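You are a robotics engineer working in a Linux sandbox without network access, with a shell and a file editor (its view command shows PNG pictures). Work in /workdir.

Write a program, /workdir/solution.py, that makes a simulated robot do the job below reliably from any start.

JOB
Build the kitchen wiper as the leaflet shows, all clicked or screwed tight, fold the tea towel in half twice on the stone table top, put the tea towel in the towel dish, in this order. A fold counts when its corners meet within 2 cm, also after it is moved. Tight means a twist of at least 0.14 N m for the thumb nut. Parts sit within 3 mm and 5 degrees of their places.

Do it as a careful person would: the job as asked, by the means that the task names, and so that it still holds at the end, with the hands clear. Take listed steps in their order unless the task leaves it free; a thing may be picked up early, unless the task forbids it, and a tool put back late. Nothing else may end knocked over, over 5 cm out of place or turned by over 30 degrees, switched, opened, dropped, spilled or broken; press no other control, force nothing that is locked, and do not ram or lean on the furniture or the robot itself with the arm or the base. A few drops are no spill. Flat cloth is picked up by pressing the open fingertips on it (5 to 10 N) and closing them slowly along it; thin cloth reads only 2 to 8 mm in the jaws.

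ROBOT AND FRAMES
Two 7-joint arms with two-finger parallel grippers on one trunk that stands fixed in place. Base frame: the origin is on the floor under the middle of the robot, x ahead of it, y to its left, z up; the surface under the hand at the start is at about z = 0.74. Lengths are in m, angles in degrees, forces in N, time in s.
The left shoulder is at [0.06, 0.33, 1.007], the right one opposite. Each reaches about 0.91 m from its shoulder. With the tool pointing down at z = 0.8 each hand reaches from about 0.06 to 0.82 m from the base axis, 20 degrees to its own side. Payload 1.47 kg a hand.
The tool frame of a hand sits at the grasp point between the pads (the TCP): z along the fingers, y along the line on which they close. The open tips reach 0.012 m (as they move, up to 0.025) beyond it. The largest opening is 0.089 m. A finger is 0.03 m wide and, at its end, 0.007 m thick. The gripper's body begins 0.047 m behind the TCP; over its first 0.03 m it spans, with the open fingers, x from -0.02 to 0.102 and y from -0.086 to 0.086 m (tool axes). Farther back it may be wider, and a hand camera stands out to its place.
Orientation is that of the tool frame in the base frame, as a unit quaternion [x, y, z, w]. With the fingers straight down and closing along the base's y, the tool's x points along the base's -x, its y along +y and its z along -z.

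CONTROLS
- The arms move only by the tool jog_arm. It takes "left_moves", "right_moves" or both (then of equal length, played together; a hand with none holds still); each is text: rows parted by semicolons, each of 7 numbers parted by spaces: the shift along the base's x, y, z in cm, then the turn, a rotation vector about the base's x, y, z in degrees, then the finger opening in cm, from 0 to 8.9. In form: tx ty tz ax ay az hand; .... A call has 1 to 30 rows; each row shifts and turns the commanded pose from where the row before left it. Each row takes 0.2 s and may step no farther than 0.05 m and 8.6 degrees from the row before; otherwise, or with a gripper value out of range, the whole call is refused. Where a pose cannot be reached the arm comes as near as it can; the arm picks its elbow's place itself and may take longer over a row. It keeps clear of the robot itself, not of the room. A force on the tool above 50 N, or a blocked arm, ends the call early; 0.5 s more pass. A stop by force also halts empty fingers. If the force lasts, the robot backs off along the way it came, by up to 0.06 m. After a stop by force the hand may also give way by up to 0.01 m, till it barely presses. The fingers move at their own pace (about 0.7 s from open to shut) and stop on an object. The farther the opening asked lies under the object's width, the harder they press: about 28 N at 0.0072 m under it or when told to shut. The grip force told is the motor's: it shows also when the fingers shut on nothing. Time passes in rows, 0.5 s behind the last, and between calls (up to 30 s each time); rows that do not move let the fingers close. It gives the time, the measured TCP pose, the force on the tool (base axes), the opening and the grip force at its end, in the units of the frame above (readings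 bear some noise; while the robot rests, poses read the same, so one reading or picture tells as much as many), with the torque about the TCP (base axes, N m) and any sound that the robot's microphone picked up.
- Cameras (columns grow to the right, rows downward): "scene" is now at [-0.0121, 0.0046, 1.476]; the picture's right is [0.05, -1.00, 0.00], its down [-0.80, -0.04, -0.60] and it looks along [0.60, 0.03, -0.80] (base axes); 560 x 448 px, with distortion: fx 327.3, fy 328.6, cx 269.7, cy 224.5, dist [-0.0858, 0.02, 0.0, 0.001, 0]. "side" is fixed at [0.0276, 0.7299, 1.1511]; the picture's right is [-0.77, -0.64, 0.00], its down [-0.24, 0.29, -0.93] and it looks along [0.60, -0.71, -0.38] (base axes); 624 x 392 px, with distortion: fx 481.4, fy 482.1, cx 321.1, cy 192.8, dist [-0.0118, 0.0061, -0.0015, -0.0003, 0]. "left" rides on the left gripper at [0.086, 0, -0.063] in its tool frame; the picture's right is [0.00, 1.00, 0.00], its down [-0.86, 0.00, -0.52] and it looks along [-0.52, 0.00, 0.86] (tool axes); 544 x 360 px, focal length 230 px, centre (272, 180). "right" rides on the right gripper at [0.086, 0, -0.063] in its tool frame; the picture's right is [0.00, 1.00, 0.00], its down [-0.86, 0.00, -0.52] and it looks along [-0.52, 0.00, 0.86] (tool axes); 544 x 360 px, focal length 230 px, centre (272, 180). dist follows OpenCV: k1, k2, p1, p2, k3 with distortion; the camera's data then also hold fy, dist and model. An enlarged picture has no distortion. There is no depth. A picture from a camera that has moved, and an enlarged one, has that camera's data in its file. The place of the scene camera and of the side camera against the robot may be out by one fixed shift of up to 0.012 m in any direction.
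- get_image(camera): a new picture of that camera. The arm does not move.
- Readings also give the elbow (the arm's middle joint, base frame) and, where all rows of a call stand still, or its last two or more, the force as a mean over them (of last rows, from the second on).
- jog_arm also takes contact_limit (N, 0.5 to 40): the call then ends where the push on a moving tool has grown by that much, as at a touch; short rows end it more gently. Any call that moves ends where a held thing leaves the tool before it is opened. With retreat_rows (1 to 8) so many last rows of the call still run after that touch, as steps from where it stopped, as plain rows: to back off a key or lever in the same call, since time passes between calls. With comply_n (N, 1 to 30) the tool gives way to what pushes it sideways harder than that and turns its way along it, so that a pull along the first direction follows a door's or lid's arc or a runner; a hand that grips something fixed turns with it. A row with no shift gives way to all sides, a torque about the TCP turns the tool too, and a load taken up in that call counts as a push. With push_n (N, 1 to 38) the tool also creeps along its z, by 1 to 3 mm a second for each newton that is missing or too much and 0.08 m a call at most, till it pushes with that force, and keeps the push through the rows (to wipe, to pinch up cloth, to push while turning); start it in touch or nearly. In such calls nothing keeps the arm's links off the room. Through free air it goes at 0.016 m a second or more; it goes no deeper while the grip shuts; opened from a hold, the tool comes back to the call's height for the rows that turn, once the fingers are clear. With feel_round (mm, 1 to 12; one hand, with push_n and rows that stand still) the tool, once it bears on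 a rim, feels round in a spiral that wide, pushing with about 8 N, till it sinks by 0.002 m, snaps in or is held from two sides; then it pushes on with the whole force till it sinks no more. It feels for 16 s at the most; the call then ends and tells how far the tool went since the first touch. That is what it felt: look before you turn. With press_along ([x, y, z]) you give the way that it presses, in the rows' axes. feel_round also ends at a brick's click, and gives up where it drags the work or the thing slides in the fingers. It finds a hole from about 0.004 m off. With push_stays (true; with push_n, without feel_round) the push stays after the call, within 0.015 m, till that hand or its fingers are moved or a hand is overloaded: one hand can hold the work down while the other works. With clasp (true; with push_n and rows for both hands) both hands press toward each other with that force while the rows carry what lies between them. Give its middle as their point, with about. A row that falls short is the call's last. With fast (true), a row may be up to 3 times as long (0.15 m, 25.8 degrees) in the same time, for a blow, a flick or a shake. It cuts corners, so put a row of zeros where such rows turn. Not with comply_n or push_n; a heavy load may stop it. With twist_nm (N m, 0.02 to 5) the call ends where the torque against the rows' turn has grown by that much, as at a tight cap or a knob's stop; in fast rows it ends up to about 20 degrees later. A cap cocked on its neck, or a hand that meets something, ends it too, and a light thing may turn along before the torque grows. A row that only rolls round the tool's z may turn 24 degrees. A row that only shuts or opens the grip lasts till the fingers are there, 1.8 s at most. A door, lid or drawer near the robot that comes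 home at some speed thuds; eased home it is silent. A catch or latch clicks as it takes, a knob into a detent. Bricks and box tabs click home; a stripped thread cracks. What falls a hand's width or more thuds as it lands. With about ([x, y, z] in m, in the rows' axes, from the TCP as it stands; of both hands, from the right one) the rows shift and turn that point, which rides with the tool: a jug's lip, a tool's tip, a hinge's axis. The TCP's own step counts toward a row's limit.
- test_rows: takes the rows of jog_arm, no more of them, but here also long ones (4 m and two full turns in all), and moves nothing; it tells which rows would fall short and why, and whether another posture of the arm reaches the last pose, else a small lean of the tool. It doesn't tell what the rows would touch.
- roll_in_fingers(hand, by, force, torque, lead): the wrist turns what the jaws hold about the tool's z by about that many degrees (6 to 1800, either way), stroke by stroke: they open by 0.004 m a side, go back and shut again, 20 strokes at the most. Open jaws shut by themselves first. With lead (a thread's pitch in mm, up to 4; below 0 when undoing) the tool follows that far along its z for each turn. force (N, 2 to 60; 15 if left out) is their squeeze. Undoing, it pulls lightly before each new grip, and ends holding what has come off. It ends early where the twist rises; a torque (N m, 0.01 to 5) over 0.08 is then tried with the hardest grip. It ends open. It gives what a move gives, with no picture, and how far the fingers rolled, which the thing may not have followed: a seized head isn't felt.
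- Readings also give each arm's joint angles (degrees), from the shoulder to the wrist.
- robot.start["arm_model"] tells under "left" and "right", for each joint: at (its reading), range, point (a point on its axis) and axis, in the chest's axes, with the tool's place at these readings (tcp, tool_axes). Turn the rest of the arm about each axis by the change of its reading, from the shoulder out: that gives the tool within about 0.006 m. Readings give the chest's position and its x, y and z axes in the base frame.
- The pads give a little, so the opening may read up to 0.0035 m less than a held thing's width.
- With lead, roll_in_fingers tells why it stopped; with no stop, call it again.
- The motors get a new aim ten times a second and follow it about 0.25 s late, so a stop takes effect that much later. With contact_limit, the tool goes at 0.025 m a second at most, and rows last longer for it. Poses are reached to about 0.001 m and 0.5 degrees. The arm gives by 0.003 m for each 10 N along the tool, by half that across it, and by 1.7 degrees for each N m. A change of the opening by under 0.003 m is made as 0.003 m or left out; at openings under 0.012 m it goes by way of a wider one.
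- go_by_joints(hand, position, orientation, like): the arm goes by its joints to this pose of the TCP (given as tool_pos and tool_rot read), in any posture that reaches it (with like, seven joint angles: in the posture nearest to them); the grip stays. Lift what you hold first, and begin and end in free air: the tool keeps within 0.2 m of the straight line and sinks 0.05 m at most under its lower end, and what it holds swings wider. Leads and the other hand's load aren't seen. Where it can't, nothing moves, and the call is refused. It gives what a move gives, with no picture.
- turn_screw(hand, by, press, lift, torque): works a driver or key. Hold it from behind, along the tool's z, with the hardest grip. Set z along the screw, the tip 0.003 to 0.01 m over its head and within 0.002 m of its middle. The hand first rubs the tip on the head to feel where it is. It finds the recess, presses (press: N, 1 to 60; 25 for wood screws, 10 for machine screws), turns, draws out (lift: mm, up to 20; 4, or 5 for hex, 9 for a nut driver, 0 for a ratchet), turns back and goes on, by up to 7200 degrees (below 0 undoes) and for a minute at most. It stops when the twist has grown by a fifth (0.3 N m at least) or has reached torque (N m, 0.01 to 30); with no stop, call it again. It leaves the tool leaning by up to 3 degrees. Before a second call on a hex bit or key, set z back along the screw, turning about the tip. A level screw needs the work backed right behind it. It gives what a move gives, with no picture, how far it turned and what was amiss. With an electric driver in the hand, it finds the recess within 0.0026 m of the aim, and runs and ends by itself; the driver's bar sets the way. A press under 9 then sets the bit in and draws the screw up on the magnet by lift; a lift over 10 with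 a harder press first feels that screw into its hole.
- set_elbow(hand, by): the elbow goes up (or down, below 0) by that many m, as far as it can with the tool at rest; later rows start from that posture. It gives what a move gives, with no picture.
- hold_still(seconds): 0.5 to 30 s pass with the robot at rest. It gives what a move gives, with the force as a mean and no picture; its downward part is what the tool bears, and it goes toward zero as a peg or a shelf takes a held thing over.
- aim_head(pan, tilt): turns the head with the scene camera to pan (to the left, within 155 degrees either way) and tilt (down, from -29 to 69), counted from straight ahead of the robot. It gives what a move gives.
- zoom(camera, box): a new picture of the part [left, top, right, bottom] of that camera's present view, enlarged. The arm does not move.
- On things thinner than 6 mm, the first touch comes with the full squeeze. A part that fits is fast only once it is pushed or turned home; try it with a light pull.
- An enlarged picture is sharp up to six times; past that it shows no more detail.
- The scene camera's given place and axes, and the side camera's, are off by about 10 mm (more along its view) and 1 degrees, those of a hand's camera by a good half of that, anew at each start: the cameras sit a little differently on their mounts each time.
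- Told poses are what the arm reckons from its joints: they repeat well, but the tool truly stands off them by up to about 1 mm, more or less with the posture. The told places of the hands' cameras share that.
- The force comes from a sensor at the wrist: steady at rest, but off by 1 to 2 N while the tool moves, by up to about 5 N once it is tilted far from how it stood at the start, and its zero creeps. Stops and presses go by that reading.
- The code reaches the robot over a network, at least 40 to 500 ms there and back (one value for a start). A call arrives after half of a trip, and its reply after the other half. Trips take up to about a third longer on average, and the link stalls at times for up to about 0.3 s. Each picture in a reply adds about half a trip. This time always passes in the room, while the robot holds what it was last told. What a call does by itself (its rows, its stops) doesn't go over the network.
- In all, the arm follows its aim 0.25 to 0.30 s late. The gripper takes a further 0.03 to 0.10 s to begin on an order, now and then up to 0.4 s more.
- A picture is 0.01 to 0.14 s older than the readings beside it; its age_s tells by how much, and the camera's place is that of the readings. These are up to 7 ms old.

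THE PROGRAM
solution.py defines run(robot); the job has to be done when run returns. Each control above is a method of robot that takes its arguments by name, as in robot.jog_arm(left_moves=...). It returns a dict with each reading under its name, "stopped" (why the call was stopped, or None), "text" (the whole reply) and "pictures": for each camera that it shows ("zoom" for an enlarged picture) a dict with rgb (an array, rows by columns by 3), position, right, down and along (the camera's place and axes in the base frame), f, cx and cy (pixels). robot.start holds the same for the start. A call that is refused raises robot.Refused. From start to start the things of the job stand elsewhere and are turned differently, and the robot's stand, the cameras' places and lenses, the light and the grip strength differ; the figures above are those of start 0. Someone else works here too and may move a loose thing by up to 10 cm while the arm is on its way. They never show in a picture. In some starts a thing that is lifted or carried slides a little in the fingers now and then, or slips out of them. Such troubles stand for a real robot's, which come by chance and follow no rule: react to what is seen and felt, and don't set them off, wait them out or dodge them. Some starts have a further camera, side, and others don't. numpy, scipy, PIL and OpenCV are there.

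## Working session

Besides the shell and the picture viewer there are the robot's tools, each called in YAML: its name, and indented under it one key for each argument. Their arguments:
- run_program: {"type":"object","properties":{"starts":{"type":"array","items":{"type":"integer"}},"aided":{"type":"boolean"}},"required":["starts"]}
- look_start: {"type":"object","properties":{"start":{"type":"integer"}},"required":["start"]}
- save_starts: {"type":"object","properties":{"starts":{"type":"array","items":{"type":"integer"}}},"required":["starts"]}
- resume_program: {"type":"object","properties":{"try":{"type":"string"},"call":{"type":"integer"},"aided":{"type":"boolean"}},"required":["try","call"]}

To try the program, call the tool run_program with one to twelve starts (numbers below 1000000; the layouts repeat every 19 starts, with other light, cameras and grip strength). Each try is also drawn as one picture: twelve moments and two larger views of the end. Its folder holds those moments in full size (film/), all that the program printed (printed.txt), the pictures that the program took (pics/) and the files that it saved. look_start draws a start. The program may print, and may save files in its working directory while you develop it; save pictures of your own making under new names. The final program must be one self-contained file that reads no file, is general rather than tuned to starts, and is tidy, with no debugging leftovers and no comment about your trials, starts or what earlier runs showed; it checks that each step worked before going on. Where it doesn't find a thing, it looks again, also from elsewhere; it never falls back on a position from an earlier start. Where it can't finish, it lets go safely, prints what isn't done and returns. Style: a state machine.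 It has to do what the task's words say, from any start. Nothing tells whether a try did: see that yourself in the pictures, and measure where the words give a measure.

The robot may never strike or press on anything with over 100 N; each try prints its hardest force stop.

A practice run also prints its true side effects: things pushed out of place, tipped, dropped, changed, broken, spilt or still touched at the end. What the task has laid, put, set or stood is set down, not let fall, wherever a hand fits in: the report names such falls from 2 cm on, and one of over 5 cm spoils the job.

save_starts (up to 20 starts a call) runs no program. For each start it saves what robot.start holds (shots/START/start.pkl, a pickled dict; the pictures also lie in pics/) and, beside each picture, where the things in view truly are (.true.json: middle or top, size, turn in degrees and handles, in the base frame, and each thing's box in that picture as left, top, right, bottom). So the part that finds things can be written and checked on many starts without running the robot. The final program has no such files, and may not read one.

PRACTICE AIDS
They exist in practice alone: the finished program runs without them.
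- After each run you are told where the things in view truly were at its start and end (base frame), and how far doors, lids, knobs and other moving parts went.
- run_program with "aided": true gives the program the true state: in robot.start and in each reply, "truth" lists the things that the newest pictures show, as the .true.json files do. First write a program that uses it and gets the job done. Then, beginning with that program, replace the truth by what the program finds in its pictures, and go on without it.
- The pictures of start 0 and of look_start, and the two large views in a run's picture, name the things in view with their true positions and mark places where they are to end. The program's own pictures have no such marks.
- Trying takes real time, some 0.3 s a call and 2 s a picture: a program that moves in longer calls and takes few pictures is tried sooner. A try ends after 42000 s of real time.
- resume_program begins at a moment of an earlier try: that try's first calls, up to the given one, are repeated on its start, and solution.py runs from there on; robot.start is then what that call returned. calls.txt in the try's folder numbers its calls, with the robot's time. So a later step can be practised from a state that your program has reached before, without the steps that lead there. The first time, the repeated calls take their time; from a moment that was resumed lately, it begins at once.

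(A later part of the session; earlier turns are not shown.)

run_program:
  starts: [16,2,3,8,7,13]
  aided: true

```text
start 16: the program ran to its end; ended at 1159 s after 655 calls; force stops 0; side effects: none; picture: runs/022_start16/film.png
truly, at the start (base frame, m): wiper head middle [0.45, 0.135, 0.757], turned -90.0 degrees; rubber strip middle [0.38, 0.081, 0.746], turned -83.0 degrees; clamp bar middle [0.63, 0.113, 0.744], turned -94.0 degrees; wiper handle middle [0.503, 0.353, 0.754], turned -90.0 degrees; black button middle [0.355, 0.54, 0.745], turned -107.0 degrees; black button middle [0.357, 0.403, 0.745], turned 57.0 degrees; black button middle [0.556, 0.456, 0.745], turned 22.0 degrees; black button middle [0.388, 0.476, 0.745], turned 69.0 degrees; thumb nut middle [0.349, 0.28, 0.746], turned 142.0 degrees; thumb nut middle [0.514, 0.075, 0.746], turned 85.0 degrees; grip pad middle [0.621, -0.039, 0.745], turned 74.0 degrees; grip pad middle [0.562, 0.107, 0.745], turned 92.0 degrees; hanging eyelet middle [0.559, 0.222, 0.749], turned 80.0 degrees; tea towel middle [0.545, -0.135, 0.755], its own corners [[0.497, -0.034, 0.741], [0.465, -0.105, 0.741], [0.609, -0.286, 0.741], [0.666, -0.107, 0.741]], 41% lying open; stone table top top [0.64, 0.0, 0.74], turned -90.0 degrees; towel dish top [0.495, -0.45, 0.744], turned -111.0 degrees
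truly, at the end (base frame, m): wiper head middle [0.425, 0.156, 0.757], turned -81.0 degrees; rubber strip middle [0.421, 0.155, 0.753], turned -81.0 degrees; clamp bar middle [0.426, 0.156, 0.755], turned -81.0 degrees; wiper handle middle [0.518, 0.172, 0.755], turned -80.0 degrees; black button middle [0.443, 0.049, 0.765], turned -169.0 degrees; black button middle [0.415, 0.223, 0.765], turned 35.0 degrees; black button middle [0.408, 0.263, 0.765], turned 11.0 degrees; black button middle [0.436, 0.089, 0.765], turned 28.0 degrees; thumb nut middle [0.429, 0.132, 0.77], turned 120.0 degrees; thumb nut middle [0.422, 0.18, 0.77], turned 108.0 degrees; grip pad middle [0.621, -0.039, 0.745], turned 74.0 degrees; grip pad middle [0.537, 0.174, 0.772], turned 102.0 degrees; hanging eyelet middle [0.533, 0.253, 0.749], turned 80.0 degrees; tea towel middle [0.545, -0.135, 0.755], its own corners [[0.497, -0.034, 0.741], [0.465, -0.105, 0.741], [0.609, -0.286, 0.741], [0.666, -0.107, 0.741]], 41% lying open; stone table top top [0.64, 0.0, 0.74], turned -90.0 degrees; towel dish top [0.495, -0.45, 0.744], turned -111.0 degrees
Setback in TAKE_PART: the fingers met something on their way to the clamp bar.
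Setback in PRESS_PART: the grip pad did not snap in.
Setback in FIND_ON_WORK: a grip pad is missing.
Setback in FIND_ON_WORK: a grip pad is missing.
Setback in FIND_ON_WORK: a grip pad is missing.
Setback in FIND_ON_WORK: a grip pad is missing.
Setback in FIND_ON_WORK: a grip pad is missing.
Setback in TAKE_PART: the grip pad is no longer where it was.
GIVE_UP

start 2: the program ran to its end; ended at 1090 s after 703 calls; force stops 0; side effects: none; picture: runs/022_start2/film.png
truly, at the start (base frame, m): wiper head middle [0.484, 0.056, 0.757], turned 83.0 degrees; rubber strip middle [0.411, 0.1, 0.746], turned -90.0 degrees; clamp bar middle [0.644, 0.097, 0.744], turned 95.0 degrees; wiper handle middle [0.502, 0.311, 0.754], turned -68.0 degrees; black button middle [0.343, 0.094, 0.745], turned 74.0 degrees; black button middle [0.417, 0.409, 0.745], turned -90.0 degrees; black button middle [0.667, 0.332, 0.745], turned 48.0 degrees; black button middle [0.608, 0.424, 0.745], turned 166.0 degrees; thumb nut middle [0.6, 0.47, 0.746], turned -180.0 degrees; thumb nut middle [0.352, 0.207, 0.746], turned -111.0 degrees; grip pad middle [0.655, 0.256, 0.745], turned -149.0 degrees; grip pad middle [0.577, 0.009, 0.745], turned 168.0 degrees; hanging eyelet middle [0.563, 0.517, 0.749], turned -21.0 degrees; tea towel middle [0.595, -0.185, 0.755], its own corners [[0.547, -0.084, 0.741], [0.515, -0.155, 0.741], [0.659, -0.336, 0.741], [0.716, -0.157, 0.741]], 41% lying open; stone table top top [0.69, -0.05, 0.74], turned -90.0 degrees; towel dish top [0.607, -0.492, 0.744], turned -104.0 degrees
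truly, at the end (base frame, m): wiper head middle [0.416, 0.101, 0.757], turned 91.0 degrees; rubber strip middle [0.413, 0.101, 0.753], turned -89.0 degrees; clamp bar middle [0.416, 0.101, 0.755], turned 92.0 degrees; wiper handle middle [0.51, 0.102, 0.755], turned -89.0 degrees; black button middle [0.415, 0.169, 0.765], turned 96.0 degrees; black button middle [0.414, 0.209, 0.765], turned -109.0 degrees; black button middle [0.418, 0.033, 0.765], turned 19.0 degrees; black button middle [0.419, -0.007, 0.765], turned 127.0 degrees; thumb nut middle [0.417, 0.077, 0.77], turned 119.0 degrees; thumb nut middle [0.416, 0.125, 0.77], turned -116.0 degrees; grip pad middle [0.655, 0.256, 0.745], turned -149.0 degrees; grip pad middle [0.529, 0.103, 0.772], turned 180.0 degrees; hanging eyelet middle [0.563, 0.517, 0.749], turned -21.0 degrees; tea towel middle [0.595, -0.185, 0.755], its own corners [[0.547, -0.084, 0.741], [0.515, -0.155, 0.741], [0.659, -0.336, 0.741], [0.716, -0.157, 0.741]], 41% lying open; stone table top top [0.69, -0.05, 0.74], turned -90.0 degrees; towel dish top [0.607, -0.492, 0.744], turned -104.0 degrees
Setback in TAKE_PART: the fingers missed the rubber strip.
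Setback in FIT_PART: the rubber strip does not go on.
Setback in PRESS_PART: the grip pad did not snap in.
Setback in FIND_ON_WORK: a grip pad is missing.
Setback in FIND_ON_WORK: a grip pad is missing.
Setback in FIND_ON_WORK: a grip pad is missing.
Setback in FIND_ON_WORK: a grip pad is missing.
Setback in FIND_ON_WORK: a grip pad is missing.
Setback in FIND_ON_WORK: a grip pad is missing.
GIVE_UP

start 3: the program ran to its end; ended at 1000 s after 629 calls; force stops 0; side effects: none; picture: runs/022_start3/film.png
truly, at the start (base frame, m): wiper head middle [0.421, 0.115, 0.757], turned -90.0 degrees; rubber strip middle [0.361, 0.15, 0.746], turned -90.0 degrees; clamp bar middle [0.574, 0.152, 0.744], turned -82.0 degrees; wiper handle middle [0.456, 0.377, 0.754], turned -86.0 degrees; black button middle [0.368, 0.477, 0.745], turned 75.0 degrees; black button middle [0.509, 0.242, 0.745], turned -174.0 degrees; black button middle [0.687, 0.379, 0.745], turned 129.0 degrees; black button middle [0.308, 0.106, 0.745], turned 1.0 degrees; thumb nut middle [0.638, 0.428, 0.746], turned 131.0 degrees; thumb nut middle [0.637, 0.216, 0.746], turned -91.0 degrees; grip pad middle [0.708, 0.172, 0.745], turned 66.0 degrees; grip pad middle [0.476, 0.072, 0.745], turned 89.0 degrees; hanging eyelet middle [0.56, 0.54, 0.749], turned -153.0 degrees; tea towel middle [0.55, -0.116, 0.755], its own corners [[0.525, -0.025, 0.741], [0.486, -0.098, 0.741], [0.62, -0.236, 0.741], [0.649, -0.071, 0.741]], 37% lying open; stone table top top [0.64, 0.0, 0.74], turned -90.0 degrees; towel dish top [0.527, -0.444, 0.744], turned -98.0 degrees
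truly, at the end (base frame, m): wiper head middle [0.427, 0.117, 0.757], turned -74.0 degrees; rubber strip middle [0.424, 0.115, 0.753], turned -74.0 degrees; clamp bar middle [0.428, 0.117, 0.755], turned -73.0 degrees; wiper handle middle [0.517, 0.143, 0.755], turned -74.0 degrees; black button middle [0.397, 0.22, 0.765], turned 50.0 degrees; black button middle [0.446, 0.052, 0.765], turned -178.0 degrees; black button middle [0.458, 0.013, 0.765], turned 105.0 degrees; black button middle [0.408, 0.182, 0.765], turned 38.0 degrees; thumb nut middle [0.434, 0.094, 0.77], turned 84.0 degrees; thumb nut middle [0.421, 0.14, 0.77], turned -97.0 degrees; grip pad middle [0.708, 0.172, 0.745], turned 66.0 degrees; grip pad middle [0.534, 0.144, 0.772], turned 88.0 degrees; hanging eyelet middle [0.56, 0.54, 0.749], turned -153.0 degrees; tea towel middle [0.55, -0.116, 0.755], its own corners [[0.525, -0.025, 0.741], [0.486, -0.098, 0.741], [0.62, -0.236, 0.741], [0.649, -0.071, 0.741]], 37% lying open; stone table top top [0.64, 0.0, 0.74], turned -90.0 degrees; towel dish top [0.527, -0.444, 0.744], turned -98.0 degrees
Setback in PRESS_PART: the grip pad did not snap in.
Setback in FIND_ON_WORK: a grip pad is missing.
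Setback in FIND_ON_WORK: a grip pad is missing.
Setback in FIND_ON_WORK: a grip pad is missing.
Setback in FIND_ON_WORK: a grip pad is missing.
Setback in FIND_ON_WORK: a grip pad is missing.
Setback in FIND_ON_WORK: a grip pad is missing.
GIVE_UP

start 8: the program ran to its end; ended at 995 s after 642 calls; force stops 0; side effects: none; picture: runs/022_start8/film.png
truly, at the start (base frame, m): wiper head middle [0.48, 0.143, 0.757], turned -89.0 degrees; rubber strip middle [0.402, 0.177, 0.746], turned -92.0 degrees; clamp bar middle [0.687, 0.152, 0.744], turned 92.0 degrees; wiper handle middle [0.51, 0.399, 0.754], turned -84.0 degrees; black button middle [0.683, 0.49, 0.745], turned -168.0 degrees; black button middle [0.574, 0.176, 0.745], turned 87.0 degrees; black button middle [0.567, 0.588, 0.745], turned -33.0 degrees; black button middle [0.737, 0.389, 0.745], turned 56.0 degrees; thumb nut middle [0.63, 0.481, 0.746], turned 169.0 degrees; thumb nut middle [0.779, 0.116, 0.746], turned -171.0 degrees; grip pad middle [0.738, 0.433, 0.745], turned 96.0 degrees; grip pad middle [0.613, 0.042, 0.745], turned -41.0 degrees; hanging eyelet middle [0.687, 0.37, 0.749], turned -77.0 degrees; tea towel middle [0.595, -0.085, 0.755], its own corners [[0.547, 0.016, 0.741], [0.515, -0.055, 0.741], [0.659, -0.236, 0.741], [0.716, -0.057, 0.741]], 41% lying open; stone table top top [0.69, 0.05, 0.74], turned -90.0 degrees; towel dish top [0.633, -0.375, 0.744], turned -99.0 degrees
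truly, at the end (base frame, m): wiper head middle [0.479, 0.142, 0.757], turned -80.0 degrees; rubber strip middle [0.475, 0.142, 0.753], turned -80.0 degrees; clamp bar middle [0.479, 0.143, 0.755], turned 100.0 degrees; wiper handle middle [0.571, 0.157, 0.755], turned -80.0 degrees; black button middle [0.461, 0.249, 0.765], turned -178.0 degrees; black button middle [0.467, 0.209, 0.765], turned 96.0 degrees; black button middle [0.497, 0.036, 0.765], turned -83.0 degrees; black button middle [0.49, 0.075, 0.765], turned 5.0 degrees; thumb nut middle [0.475, 0.166, 0.77], turned 151.0 degrees; thumb nut middle [0.483, 0.118, 0.77], turned 166.0 degrees; grip pad middle [0.738, 0.433, 0.745], turned 96.0 degrees; grip pad middle [0.589, 0.158, 0.772], turned -30.0 degrees; hanging eyelet middle [0.687, 0.37, 0.749], turned -77.0 degrees; tea towel middle [0.595, -0.085, 0.755], its own corners [[0.547, 0.016, 0.741], [0.515, -0.055, 0.741], [0.659, -0.236, 0.741], [0.716, -0.057, 0.741]], 41% lying open; stone table top top [0.69, 0.05, 0.74], turned -90.0 degrees; towel dish top [0.633, -0.375, 0.744], turned -99.0 degrees
Setback in PRESS_PART: the grip pad did not snap in.
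Setback in FIND_ON_WORK: a grip pad is missing.
Setback in FIND_ON_WORK: a grip pad is missing.
Setback in FIND_ON_WORK: a grip pad is missing.
Setback in FIND_ON_WORK: a grip pad is missing.
Setback in FIND_ON_WORK: a grip pad is missing.
Setback in FIND_ON_WORK: a grip pad is missing.
GIVE_UP

start 7: the program ran to its end; ended at 1020 s after 653 calls; force stops 0; side effects: none; picture: runs/022_start7/film.png
truly, at the start (base frame, m): wiper head middle [0.52, -0.029, 0.757], turned -94.0 degrees; rubber strip middle [0.443, -0.21, 0.746], turned -87.0 degrees; clamp bar middle [0.647, -0.012, 0.744], turned 82.0 degrees; wiper handle middle [0.562, 0.199, 0.754], turned -71.0 degrees; black button middle [0.751, 0.202, 0.745], turned 143.0 degrees; black button middle [0.7, 0.334, 0.745], turned -82.0 degrees; black button middle [0.74, 0.166, 0.745], turned 11.0 degrees; black button middle [0.35, 0.061, 0.745], turned 160.0 degrees; thumb nut middle [0.395, 0.18, 0.746], turned -156.0 degrees; thumb nut middle [0.725, 0.29, 0.746], turned 53.0 degrees; grip pad middle [0.412, 0.096, 0.745], turned 39.0 degrees; grip pad middle [0.745, -0.141, 0.745], turned -175.0 degrees; hanging eyelet middle [0.73, 0.051, 0.749], turned -124.0 degrees; tea towel middle [0.595, -0.285, 0.755], its own corners [[0.547, -0.184, 0.741], [0.515, -0.255, 0.741], [0.659, -0.436, 0.741], [0.716, -0.257, 0.741]], 41% lying open; stone table top top [0.69, -0.15, 0.74], turned -90.0 degrees; towel dish top [0.607, -0.598, 0.744], turned -81.0 degrees
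truly, at the end (base frame, m): wiper head middle [0.478, 0.005, 0.757], turned 176.0 degrees; rubber strip middle [0.478, 0.0, 0.753], turned -4.0 degrees; clamp bar middle [0.478, 0.005, 0.755], turned -4.0 degrees; wiper handle middle [0.483, 0.099, 0.755], turned -2.0 degrees; black button middle [0.371, 0.012, 0.765], turned 119.0 degrees; black button middle [0.586, -0.001, 0.765], turned -125.0 degrees; black button middle [0.546, 0.001, 0.765], turned -3.0 degrees; black button middle [0.411, 0.009, 0.765], turned 157.0 degrees; thumb nut middle [0.455, 0.007, 0.77], turned -173.0 degrees; thumb nut middle [0.502, 0.004, 0.77], turned 16.0 degrees; grip pad middle [0.483, 0.107, 0.769], turned 51.0 degrees; grip pad middle [0.487, 0.135, 0.772], turned -156.0 degrees; hanging eyelet middle [0.73, 0.051, 0.749], turned -124.0 degrees; tea towel middle [0.595, -0.285, 0.755], its own corners [[0.547, -0.184, 0.741], [0.515, -0.255, 0.741], [0.659, -0.436, 0.741], [0.716, -0.257, 0.741]], 41% lying open; stone table top top [0.69, -0.15, 0.74], turned -90.0 degrees; towel dish top [0.607, -0.598, 0.744], turned -81.0 degrees
Setback in PRESS_PART: the grip pad did not snap in.
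Setback in FIND_ON_WORK: a grip pad is missing.
Setback in FIND_ON_WORK: a grip pad is missing.
Setback in FIND_ON_WORK: a grip pad is missing.
Setback in FIND_ON_WORK: a grip pad is missing.
Setback in FIND_ON_WORK: a grip pad is missing.
Setback in FIND_ON_WORK: a grip pad is missing.
GIVE_UP

start 13: the program ran to its end; ended at 1112 s after 746 calls; force stops 0; side effects: none; picture: runs/022_start13/film.png
truly, at the start (base frame, m): wiper head middle [0.536, 0.095, 0.757], turned -95.0 degrees; rubber strip middle [0.454, 0.058, 0.746], turned -91.0 degrees; clamp bar middle [0.7, 0.147, 0.744], turned -168.0 degrees; wiper handle middle [0.557, 0.32, 0.754], turned -83.0 degrees; black button middle [0.418, 0.393, 0.745], turned 112.0 degrees; black button middle [0.73, 0.373, 0.745], turned -111.0 degrees; black button middle [0.416, 0.357, 0.745], turned -175.0 degrees; black button middle [0.621, 0.501, 0.745], turned 100.0 degrees; thumb nut middle [0.573, 0.426, 0.746], turned 149.0 degrees; thumb nut middle [0.737, 0.291, 0.746], turned 125.0 degrees; grip pad middle [0.412, 0.311, 0.745], turned 80.0 degrees; grip pad middle [0.816, 0.255, 0.745], turned 139.0 degrees; hanging eyelet middle [0.638, 0.042, 0.749], turned -109.0 degrees; tea towel middle [0.63, -0.157, 0.754], its own corners [[0.586, -0.056, 0.741], [0.545, -0.115, 0.741], [0.702, -0.298, 0.741], [0.687, -0.162, 0.767]], 40% lying open; stone table top top [0.74, -0.05, 0.74], turned -90.0 degrees; towel dish top [0.592, -0.456, 0.744], turned -92.0 degrees
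truly, at the end (base frame, m): wiper head middle [0.541, 0.16, 0.757], turned -163.0 degrees; rubber strip middle [0.542, 0.156, 0.753], turned 17.0 degrees; clamp bar middle [0.541, 0.16, 0.755], turned 17.0 degrees; wiper handle middle [0.512, 0.249, 0.755], turned 19.0 degrees; black button middle [0.606, 0.18, 0.765], turned 20.0 degrees; black button middle [0.438, 0.128, 0.765], turned 145.0 degrees; black button middle [0.476, 0.14, 0.765], turned 112.0 degrees; black button middle [0.644, 0.192, 0.765], turned 7.0 degrees; thumb nut middle [0.564, 0.167, 0.77], turned 82.0 degrees; thumb nut middle [0.518, 0.153, 0.77], turned 117.0 degrees; grip pad middle [0.509, 0.257, 0.769], turned 71.0 degrees; grip pad middle [0.502, 0.281, 0.772], turned 138.0 degrees; hanging eyelet middle [0.638, 0.042, 0.749], turned -109.0 degrees; tea towel middle [0.63, -0.157, 0.754], its own corners [[0.586, -0.056, 0.741], [0.545, -0.115, 0.741], [0.702, -0.298, 0.741], [0.687, -0.162, 0.767]], 40% lying open; stone table top top [0.74, -0.05, 0.74], turned -90.0 degrees; towel dish top [0.592, -0.456, 0.744], turned -92.0 degrees
Setback in FIT_PART: the wiper is no longer where it was.
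Setback in FIT_PART: the wiper is no longer where it was.
Setback in PRESS_PART: the grip pad did not snap in.
Setback in FIND_ON_WORK: a grip pad is missing.
Setback in FIND_ON_WORK: a grip pad is missing.
Setback in FIND_ON_WORK: a grip pad is missing.
Setback in FIND_ON_WORK: a grip pad is missing.
Setback in FIND_ON_WORK: a grip pad is missing.
Setback in FIND_ON_WORK: a grip pad is missing.
GIVE_UP
```

```bash
cd /workdir; ls; ls dev; wc -l dev/p*.py
```

```text
__pycache__
dev
pics
runs
shots
solution.py
start0
g1.pkl
g2.pkl
geo.pkl
geo1.py
geo2.py
geo3.py
geo4.py
kin.py
lg.sh
lib.py
mk.sh
mont.py
p0_head.py
p1_motion.py
p2_vision.py
p3_parts.py
p4_bench.py
p5_hands.py
p6_wiper.py
p8_survey.py
p9_job.py
sub.py
t_a.py
t_b.py
t_c.py
t_d.py
t_det.py
t_env.py
t_site.py
t_tw0.py
x1.py
x2.py
x3.py
x4.py
x5.py
x6.py
x7.py
x8.py
x_base.py
xdev.py
xh.py
xj.py
  100 dev/p0_head.py
  212 dev/p1_motion.py
  246 dev/p2_vision.py
  370 dev/p3_parts.py
  186 dev/p4_bench.py
  214 dev/p5_hands.py
  318 dev/p6_wiper.py
   84 dev/p8_survey.py
  140 dev/p9_job.py
 1870 total
```

```bash
cd /workdir/dev; cat p0_head.py p1_motion.py
```

```text
"""Build the kitchen wiper, fold the tea towel twice and put it in the towel dish."""
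import enum
import functools
import itertools
import math
import re
from dataclasses import dataclass, field, replace

import cv2
import numpy as np
from scipy import ndimage, optimize, spatial
from scipy.spatial.transform import Rotation

TABLE_Z = 0.74
MM = 0.001
UP = np.array([0.0, 0.0, 1.0])


class Setback(Exception):
    """A step did not work; the state machine may look again and repeat it."""


class Lost(Setback):
    """A part is not where it should be."""


def unit(vector):
    vector = np.asarray(vector, float)
    return vector / max(np.linalg.norm(vector), 1e-12)


def distance(a, b):
    """Distance of two points as seen from above."""
    return math.hypot(a[0] - b[0], a[1] - b[1])


def wrap(angle, period=360.0):
    return (angle + period / 2) % period - period / 2


def heading(angle):
    return np.array([math.cos(math.radians(angle)), math.sin(math.radians(angle)), 0.0])


def bearing(vector):
    return math.degrees(math.atan2(vector[1], vector[0]))


def at_height(point, z):
    return np.array([point[0], point[1], z])


def turn_z(angle):
    return Rotation.from_euler("z", angle, degrees=True).as_matrix()


def turn_by(rotation_vector):
    return Rotation.from_rotvec(rotation_vector, degrees=True).as_matrix()


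def rotation_vector(matrix):
    return Rotation.from_matrix(matrix).as_rotvec(degrees=True)


@dataclass(frozen=True)
class Frame:
    """Place and axes of a thing, a tool or a camera."""

    pos: np.ndarray
    axes: np.ndarray = field(default_factory=lambda: np.eye(3))

    @classmethod
    def level(cls, pos, yaw=0.0):
        return cls(np.array(pos, float), turn_z(yaw))

    @property
    def yaw(self):
        return bearing(self.axes[:, 0])

    @property
    def tilt(self):
        return math.degrees(math.acos(min(1.0, abs(self.axes[2, 2]))))

    def world(self, points):
        return np.asarray(points, float) @ self.axes.T + self.pos

    def local(self, points):
        return (np.asarray(points, float) - self.pos) @ self.axes

    def inverse(self):
        return Frame(-self.pos @ self.axes, self.axes.T)

    def shifted(self, shift):
        return Frame(self.pos + shift, self.axes)

    def raised(self, height):
        return self.shifted(height * UP)

    def __matmul__(self, other):
        return Frame(self.world(other.pos), self.axes @ other.axes)


# ---------------------------------------------------------------- arms

FINGERS_DOWN = np.diag([-1.0, 1.0, -1.0])
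WIDE_OPEN = 0.089
CAMERA_IN_TOOL = np.array([0.086, 0.0, -0.063])
ROW_SHIFT, ROW_TURN, MAX_ROWS = 0.045, 8.0, 30
ROLL_MARGIN = 28.0
GIVE, STRETCH = 0.00047, 0.00012  # m for each N of a push: along the fingers, and outwards


def tool_frame(pos, yaw, lean=(0.0, 0.0, 0.0)):
    """Fingers down, the hand camera looking along `yaw`, then leant by a rotation vector."""
    return Frame(np.array(pos, float), turn_by(lean) @ turn_z(yaw) @ FINGERS_DOWN)


def yaw_and_lean(tool):
    fingers = tool.axes[:, 2]
    lean = unit(np.cross(-UP, fingers)) * math.degrees(math.acos(np.clip(-fingers[2], -1, 1)))
    return bearing(-(turn_by(-lean) @ tool.axes)[:, 0]), lean


def lean_towards(direction, angle):
    """The lean that points the fingers this far out of the vertical, along a bearing."""
    return angle * heading(direction - 90.0)


def tip_length(opening):
    """How far the fingertips reach beyond the tool's grasp point."""
    return np.interp(opening, [0.0, 0.016, 0.03, 0.048, 0.07, 0.089],
                     [0.0247, 0.025, 0.0246, 0.023, 0.0186, 0.0122])


class Arm:
    """One arm with its gripper. It keeps track of the pose that it was last told."""

    def __init__(self, body, side):
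        self.body, self.side = body, side
        self.model = {key: np.array(value, float)
                      for key, value in body.robot.start["arm_model"][side].items()}
        self.chest = Frame(np.array(body.readings["chest position"], float),
                           np.array(body.readings["chest axes"], float).T)
        self.shoulder = self.chest.world(self.model["point"][0])
        self.aim = self.pose
        self.opening = min(self.width, WIDE_OPEN)

    def reading(self, name):
        return self.body.readings[f"{self.side}_{name}"]

    @property
    def pose(self):
        return Frame(np.array(self.reading("tool_pos"), float),
                     Rotation.from_quat(self.reading("tool_rot")).as_matrix())

    @property
    def width(self):
        return self.reading("grip_width")

    @property
    def holds_something(self):
        return self.reading("finger_force") > 4 and self.width > MM

    @property
    def force(self):
        return np.array(self.reading("contact_force"), float)

    def azimuth(self, point):
        return bearing(np.asarray(point) - self.shoulder)

    def roll(self, tool):
        """The hand's yaw against the arm's direction; the wrist cannot turn through 0."""
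        return (yaw_and_lean(tool)[0] - self.azimuth(tool.world([0, 0, -0.25]))) % 360.0

    def spare_reach(self, tool):
        """How much farther the arm could stretch at this pose; below 0 it cannot take it."""
        if not ROLL_MARGIN <= self.roll(tool) <= 360.0 - ROLL_MARGIN:
            return -1.0
        fingers = tool.axes[:, 2]
        to_wrist = tool.pos - 0.247 * fingers - self.shoulder
        along = to_wrist @ fingers
        across = np.linalg.norm(to_wrist - along * fingers) - 0.076
        return 0.648 - math.hypot(along, across)

    def poses_between(self, start, goal, step):
        (yaw, lean), (goal_yaw, goal_lean) = yaw_and_lean(start), yaw_and_lean(goal)
        turn = wrap(goal_yaw - yaw)
        turn += 360.0 * round((self.roll(goal) - self.roll(start) - turn) / 360.0)
        angle = math.hypot(turn, np.linalg.norm(goal_lean - lean)) * (1 + start.tilt / 200)
        count = max(1, math.ceil(np.linalg.norm(goal.pos - start.pos) / step),
                    math.ceil(angle / ROW_TURN))
        return [tool_frame(start.pos + t * (goal.pos - start.pos), yaw + t * turn,
                           lean + t * (goal_lean - lean))
                for t in np.arange(1, count + 1) / count]

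    def path(self, goals, step=ROW_SHIFT):
        """Poses, a row apart, through the goals; each goal is held for a row."""
        poses = [self.aim]
        for goal in goals:
            poses += self.poses_between(poses[-1], goal, step) + [goal]
        return poses[1:-1]

    def rows(self, poses):
        text = []
        for before, after in zip([self.aim] + poses, poses):
            numbers = [*100 * (after.pos - before.pos),
                       *rotation_vector(after.axes @ before.axes.T), 100 * self.opening]
            text.append(" ".join(f"{number:.4f}" for number in numbers))
        return "; ".join(text)

    def move(self, *goals, step=ROW_SHIFT, opening=None, **options):
        if opening is not None:
            self.opening = min(opening, WIDE_OPEN)
        return self.body.play({self: self.path(goals, step)}, **options)

    def stay(self, rows=1, opening=None, **options):
        if opening is not None:
            self.opening = min(opening, WIDE_OPEN)
        return self.body.play({self: [self.aim] * rows}, **options)

    def has_arrived(self):
        """After a move through free air: whether the hand is where it was sent."""
        pose = self.pose
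        arrived = np.linalg.norm(pose.pos - self.aim.pos) < 0.006
        share = 0.3 if arrived else 1.0
        self.aim = Frame(self.aim.pos + share * (pose.pos - self.aim.pos),
                         turn_by(share * rotation_vector(pose.axes @ self.aim.axes.T)) @ self.aim.axes)
        return arrived

    def reach(self, *goals, **options):
        """Move through free air, and insist on arriving."""
        if self.move(*goals, **options)["stopped"] or not self.has_arrived():
            raise Setback(f"the {self.side} hand did not get where it was sent")

    def lower(self, goal, limit, step=0.005):
        """Go towards the goal until a touch; returns the height that is left."""
        self.move(goal, step=step, contact_limit=limit)
        return self.pose.pos[2] - goal.pos[2]

    def come_down_to(self, goal):
        """Descend to the goal and make up for what the joints' friction keeps it off."""
        self.reach(goal, step=0.006)
        pose = self.pose
        self.move(Frame(2 * goal.pos - at_height(pose.pos, goal.pos[2]), goal.axes @ pose.axes.T @ goal.axes))

    def drawn_in(self, force):
        """The shift that makes up for how the arm stretches outwards when it pushes down."""
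        return -STRETCH * force * heading(self.azimuth(self.aim.pos))

    def push(self, force, before=0.0, rows=3, **options):
        """Raise the push along the fingers to this force."""
        poses = [self.aim.shifted(self.drawn_in(force - before) * row / rows) for row in range(1, rows + 1)]
        return self.body.play({self: poses}, push_n=force, **options)

    def spin(self, angle, rate=23.0, **options):
        """Roll about the fingers, clockwise as seen from above, by `rate` degrees a row."""
        turns = np.linspace(0, angle, math.ceil(abs(angle) / rate) + 1)[1:] if angle else [0.0]
        return self.body.play({self: [self.aim @ Frame.level([0, 0, 0], turn) for turn in turns]}, **options)

    def back_off(self, height):
        """Rise from a push, which leaves the commanded pose an unknown way under the tool."""
        goal = self.pose.raised(height)
        self.move(self.aim.raised(height))
        self.aim = self.pose
        if goal.pos[2] - self.pose.pos[2] > 3 * MM:
            self.move(goal)

    def take_posture(self, goal):
        """Go to the goal by the joints, into the posture with the elbow up."""
        sign = self.model["axis"][0][2]
        roll = self.roll(goal) - 180.0
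        like = [sign * self.azimuth(goal.pos), 0.0, 0.0, 120.0, 0.0, 60.0, -sign * roll]
        self.body.call("go_by_joints", hand=self.side, position=goal.pos.tolist(), like=like,
                       orientation=Rotation.from_matrix(goal.axes).as_quat().tolist())
        self.aim = goal if np.linalg.norm(self.pose.pos - goal.pos) < 3 * MM else self.pose


class Body:
    """The robot's controls and its latest readings."""

    def __init__(self, robot):
        self.robot = robot
        self.readings = dict(robot.start)
        self.sounds = []
        self.left, self.right = Arm(self, "left"), Arm(self, "right")
        self.arms = (self.left, self.right)

    def other(self, arm):
        return self.right if arm is self.left else self.left

    def call(self, control, **arguments):
        try:
            reply = getattr(self.robot, control)(**arguments)
        except self.robot.Refused as refusal:
            raise Setback(f"{control} was refused: {refusal}") from refusal
        self.readings.update(reply)
        self.sounds += re.findall("heard: (.*)", reply["text"])
        return reply

    def play(self, paths, **options):
        """Play a list of poses for one arm or for both, until its end or a stop."""
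        length = max(map(len, paths.values()))
        paths = {arm: poses + poses[-1:] * (length - len(poses)) for arm, poses in paths.items()}
        for first in range(0, length, MAX_ROWS):
            parts = {arm: poses[first:first + MAX_ROWS] for arm, poses in paths.items()}
            moves = {f"{arm.side}_moves": arm.rows(poses) for arm, poses in parts.items()}
            reply = self.call("jog_arm", **moves, **options)
            for arm, poses in parts.items():
                arm.aim = arm.pose if reply["stopped"] or "push_n" in options else poses[-1]
            if reply["stopped"]:
                break
        return reply
```

```bash
cd /workdir/dev; cat p2_vision.py
```

```text
# ---------------------------------------------------------------- pictures and outlines

CAMERA_AXES = np.array([[0.0, -0.8565, -0.5162], [1.0, 0.0, 0.0], [0.0, -0.5162, 0.8565]])
NOMINAL_MOUNT = Frame(CAMERA_IN_TOOL, CAMERA_AXES)
NO_ERROR = Frame(np.zeros(3))

# Mixes of red, green and blue that are high on a part and low round it. The table is (1, 1, 1).
RED, YELLOW, BLUE = (1.0, -1.0, 0.0), (0.5, 0.5, -1.0), (-1.2, 0.0, 2.0)
BRIGHT, DARK, STEEL = (0.33, 0.34, 0.33), (-0.33, -0.34, -0.33), (-1.0, 1.0, 0.0)


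def ring(radius, z, x=0.0, y=0.0, count=32):
    """Points of a level circle; lengths in mm."""
    angles = np.linspace(0, 2 * np.pi, count, endpoint=False)
    return np.c_[x + radius * np.cos(angles), y + radius * np.sin(angles), np.full(count, z)] * MM


def turned(profile, x=0.0, y=0.0, count=32):
    """A convex solid of revolution from (radius, height) pairs in mm."""
    return np.vstack([ring(radius, z, x, y, count) for radius, z in profile])


def block(xs, ys, zs):
    """The corners of a box; lengths in mm."""
    return np.array(list(itertools.product(xs, ys, zs)), float) * MM


def gripper_blocks(opening):
    """Boxes round the fingers, their links and the gripper's body, in the tool frame."""
    half, tip = opening / 2 / MM, tip_length(opening) / MM
    blocks = [block((-40, 38), (-45, 45), (-120, -62))]
    for side in (-1, 1):
        blocks.append(block((-16, 16), (side * half, side * (half + 9)), (tip - 60, tip)))
        blocks.append(block((-17, 17), (side * (half + 4), side * (half + 30)), (-70, tip - 40)))
    return blocks


@dataclass
class Shape:
    """Convex solids whose outline shows in a picture, holes in them, and solids that only hide.

    `details` are shapes of another colour on it; they help to place it but need not be seen.
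    """

    solids: list
    mixes: tuple
    holes: list = field(default_factory=list)
    blinds: list = field(default_factory=list)
    details: list = field(default_factory=list)

    @property
    def points(self):
        return np.vstack(self.solids + self.holes)


def inside_convex(polygon, points, margin):
    """Which points lie in a counter-clockwise convex polygon that is grown by the margin."""
    edges = np.roll(polygon, -1, axis=0) - polygon
    normals = np.c_[edges[:, 1], -edges[:, 0]] / (np.hypot(*edges.T)[:, None] + 1e-9)
    return (points @ normals.T - (polygon * normals).sum(axis=1)).max(axis=1) < margin


def hull_order(pixels):
    return cv2.convexHull(pixels.astype(np.float32), returnPoints=False)[:, 0]


class View:
    """A picture with its camera's geometry and with colours relative to the table top."""

    def __init__(self, picture, error=NO_ERROR, opening=None, white=None):
        axes = np.array([picture[axis] for axis in ("right", "down", "along")], float).T
        self.told = Frame(np.array(picture["position"], float),
                          Rotation.from_matrix(axes).as_matrix())
        self.camera = self.told @ error
        self.focal = float(picture["f"])
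        self.centre = np.array([picture["cx"], picture["cy"]], float) - 0.5
        self.rgb = np.asarray(picture["rgb"])[..., :3].astype(np.float32)
        self.size = np.array(self.rgb.shape[1::-1])
        self.tool = self.told @ NOMINAL_MOUNT.inverse()
        self.blinds = [] if opening is None else [self.tool.world(points)
                                                  for points in gripper_blocks(opening)]
        self.picture, self.opening = picture, opening
        self.white = self.table_colour() if white is None else white
        self.colour = self.rgb / self.white

    def table_colour(self):
        pixels = cv2.blur(self.rgb, (5, 5))[::4, ::4].reshape(-1, 3) + 1.0
        red, green, blue = pixels.T
        stone = (abs(red / green - 1.05) < 0.14) & (abs(blue / green - 0.89) < 0.13) & (green > 60)
        if stone.mean() < 0.02:
            return np.array([135.0, 130.0, 118.0], np.float32)
        return np.median(pixels[stone], axis=0)

    def project(self, points, camera=None):
        local = (camera or self.camera).local(points)
        return self.centre + self.focal * local[..., :2] / np.maximum(local[..., 2:], 0.005)

    def rays(self, pixels):
        flat = (np.asarray(pixels, float) - self.centre) / self.focal
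        return np.concatenate([flat, np.ones_like(flat[..., :1])], axis=-1) @ self.camera.axes.T

    def on_level(self, pixels, z):
        """Where the rays through these pixels meet a level plane."""
        rays = self.rays(pixels)
        return self.camera.pos + rays * (z - self.camera.pos[2]) / np.minimum(rays[..., 2:], -1e-3)

    def pixel_size(self, point):
        return self.camera.local(point)[2] / self.focal

    def hull(self, points):
        pixels = self.project(points)
        return pixels[hull_order(pixels)]

    def shows(self, pixels, blinds=(), border=2.0):
        """Which pixels lie in the picture and behind neither the gripper nor the blinds."""
        free = np.all((pixels > border) & (pixels < self.size - 1 - border), axis=1)
        for points in [*self.blinds, *blinds]:
            free &= ~inside_convex(self.hull(points), pixels, 3.0)
        return free

    def outline(self, shape, frame, blinds=(), count=260):
        """Points on a shape's visible outline, each as weights of two of the shape's points."""
        pieces = shape.solids + shape.holes
        pixels = self.project(frame.world(shape.points))
        firsts = np.cumsum([0] + [len(piece) for piece in pieces])
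        loops = [first + hull_order(pixels[first:last]) for first, last in zip(firsts, firsts[1:])]
        start = np.concatenate(loops)
        end = np.concatenate([np.roll(loop, -1) for loop in loops])
        owner = np.concatenate([np.full(len(loop), index) for index, loop in enumerate(loops)])
        edges = pixels[end] - pixels[start]
        lengths = np.hypot(*edges.T) + 1e-9
        marks = np.cumsum(lengths)
        along = np.arange(1.0, marks[-1], max(1.5, min(marks[-1] / count, 6.0)))
        edge = np.searchsorted(marks, along)
        share = (1 - (marks[edge] - along) / lengths[edge])[:, None]
        start, end, owner = start[edge], end[edge], owner[edge]
        normals = np.c_[edges[edge, 1], -edges[edge, 0]] / lengths[edge, None]
        normals[owner >= len(shape.solids)] *= -1
        places = self.project(frame.world(shape.points[start] * (1 - share)
                                          + shape.points[end] * share))
        keep = self.shows(places, [*blinds, *map(frame.world, shape.blinds)])
        for index, loop in enumerate(loops[:len(shape.solids)]):
            others = (owner != index) & (owner < len(shape.solids))
            keep &= ~(others & inside_convex(pixels[loop], places, 1.0))
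        return start[keep], end[keep], share[keep], places[keep], normals[keep]

    def edges_near(self, places, normals, mixes, reach):
        """Along each normal, the offset and the height of the best step out of the part."""
        blur = max(0.8, reach / 10)
        offsets = np.arange(-math.ceil(reach) - 1, math.ceil(reach) + 1.1, 0.5)
        grid = (places[:, None] + offsets[:, None] * normals[:, None]).astype(np.float32)
        profiles = cv2.remap(cv2.GaussianBlur(self.colour, (0, 0), blur), grid[..., 0],
                             grid[..., 1], cv2.INTER_LINEAR, borderMode=cv2.BORDER_REPLICATE)
        falls = (profiles[:, :-4] - profiles[:, 4:]) @ np.array(mixes).T
        falls, offsets = falls.max(axis=2) * (blur + 0.7), offsets[2:-2]
        best = np.argmax(falls[:, 1:-1] * (1 - 0.4 * (offsets[1:-1] / reach) ** 2), axis=1) + 1
        before, peak, after = (falls[np.arange(len(best)), best + k] for k in (-1, 0, 1))
        bend = np.minimum(before - 2 * peak + after, -1e-6)
        return offsets[best] + 0.5 * np.clip((before - after) / (2 * bend), -1, 1), peak


@dataclass
class Match:
    """Outline points of a shape and the edges that were found for them in one view."""

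    view: View
    points: np.ndarray
    normals: np.ndarray
    targets: np.ndarray
    sought: int
    pixel: float

    @classmethod
    def find(cls, view, shape, frame, reach, blinds=()):
        start, end, share, places, normals = view.outline(shape, frame, blinds)
        points = shape.points[start] * (1 - share) + shape.points[end] * share
        pixel = max(view.pixel_size(frame.world(shape.points.mean(axis=0))), 0.05 * MM)
        if len(points) == 0:
            return cls(view, points, normals, places, 0, pixel)
        offsets, heights = view.edges_near(places, normals, shape.mixes, max(reach / pixel, 2.0))
        clear = heights > 0.07
        targets = places + offsets[:, None] * normals
        return cls(view, points[clear], normals[clear], targets[clear], len(points), pixel)

    def misses(self, frame, camera=None):
        """How far the outline lies from the edges, in mm."""
        places = self.view.project(frame.world(self.points), camera)
        return ((places - self.targets) * self.normals).sum(axis=1) * self.pixel / MM

    def hits(self, frame, tolerance):
        return int(np.sum(abs(self.misses(frame)) < max(tolerance, 0.9 * self.pixel) / MM))


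def nudged(frame, change):
    """The frame shifted (mm) and turned (degrees) about its own origin, in the base's axes."""
    return Frame(frame.pos + np.asarray(change[:3]) * MM, turn_by(change[3:]) @ frame.axes)


ON_TABLE = (30.0, 30.0, 0.0, 0.0, 0.0, 20.0)


def fit_shape(shape, frame, views, freedom=ON_TABLE, reach=4 * MM, blinds=(), tolerance=0.45 * MM):
    """Move a shape until its outline lies on the edges; returns its frame and the share that fits.

    `freedom` is the expected error of the guess in x, y, z (mm) and about x, y, z (degrees).
    """
    freedom = np.array(freedom, float)
    free = freedom > 0
    guess, values = frame, np.zeros(free.sum())

    def placed(values):
        change = np.zeros(6)
        change[free] = values
        return nudged(guess, change)

    def residuals(values):
        frame = placed(values)
        return np.concatenate([match.misses(frame) for match in matches]
                              + [0.5 * values / freedom[free]])

    for span in np.geomspace(reach, 0.7 * MM, 4):
        outlines = [Match.find(view, shape, frame, span, blinds) for view in views]
        if sum(len(match.points) for match in outlines) < 12:
            return frame, 0.0
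        matches = outlines + [Match.find(view, detail, frame, span, blinds)
                              for view in views for detail in shape.details]
        values = optimize.least_squares(residuals, values, loss="cauchy", max_nfev=25,
                                        f_scale=span / MM / 4).x
        frame = placed(values)
    return frame, sum(m.hits(frame, tolerance) for m in outlines) / sum(m.sought for m in outlines)


def follow_shape(shape, frame, view, freedom=ON_TABLE, blinds=()):
    """The frame of a known thing that may have moved a little, or None if it is not there."""
    best, best_merit = None, 0.6
    for slack in (1, 2.5, 6):
        found, merit = fit_shape(shape, frame, [view], slack * np.array(freedom), slack * 3.5 * MM, blinds, MM)
        if merit > best_merit:
            best, best_merit = found, merit + 0.03
        if merit > 0.85:
            break
    log("  follow", round(best_merit - 0.03, 2), slack, round(merit, 2), (found.pos - frame.pos) * 1000, rotation_vector(found.axes @ frame.axes.T).round(1))
    draw(view, [(shape, best or found, blinds)], f"look{COUNT[0]}.png")
    return best
```

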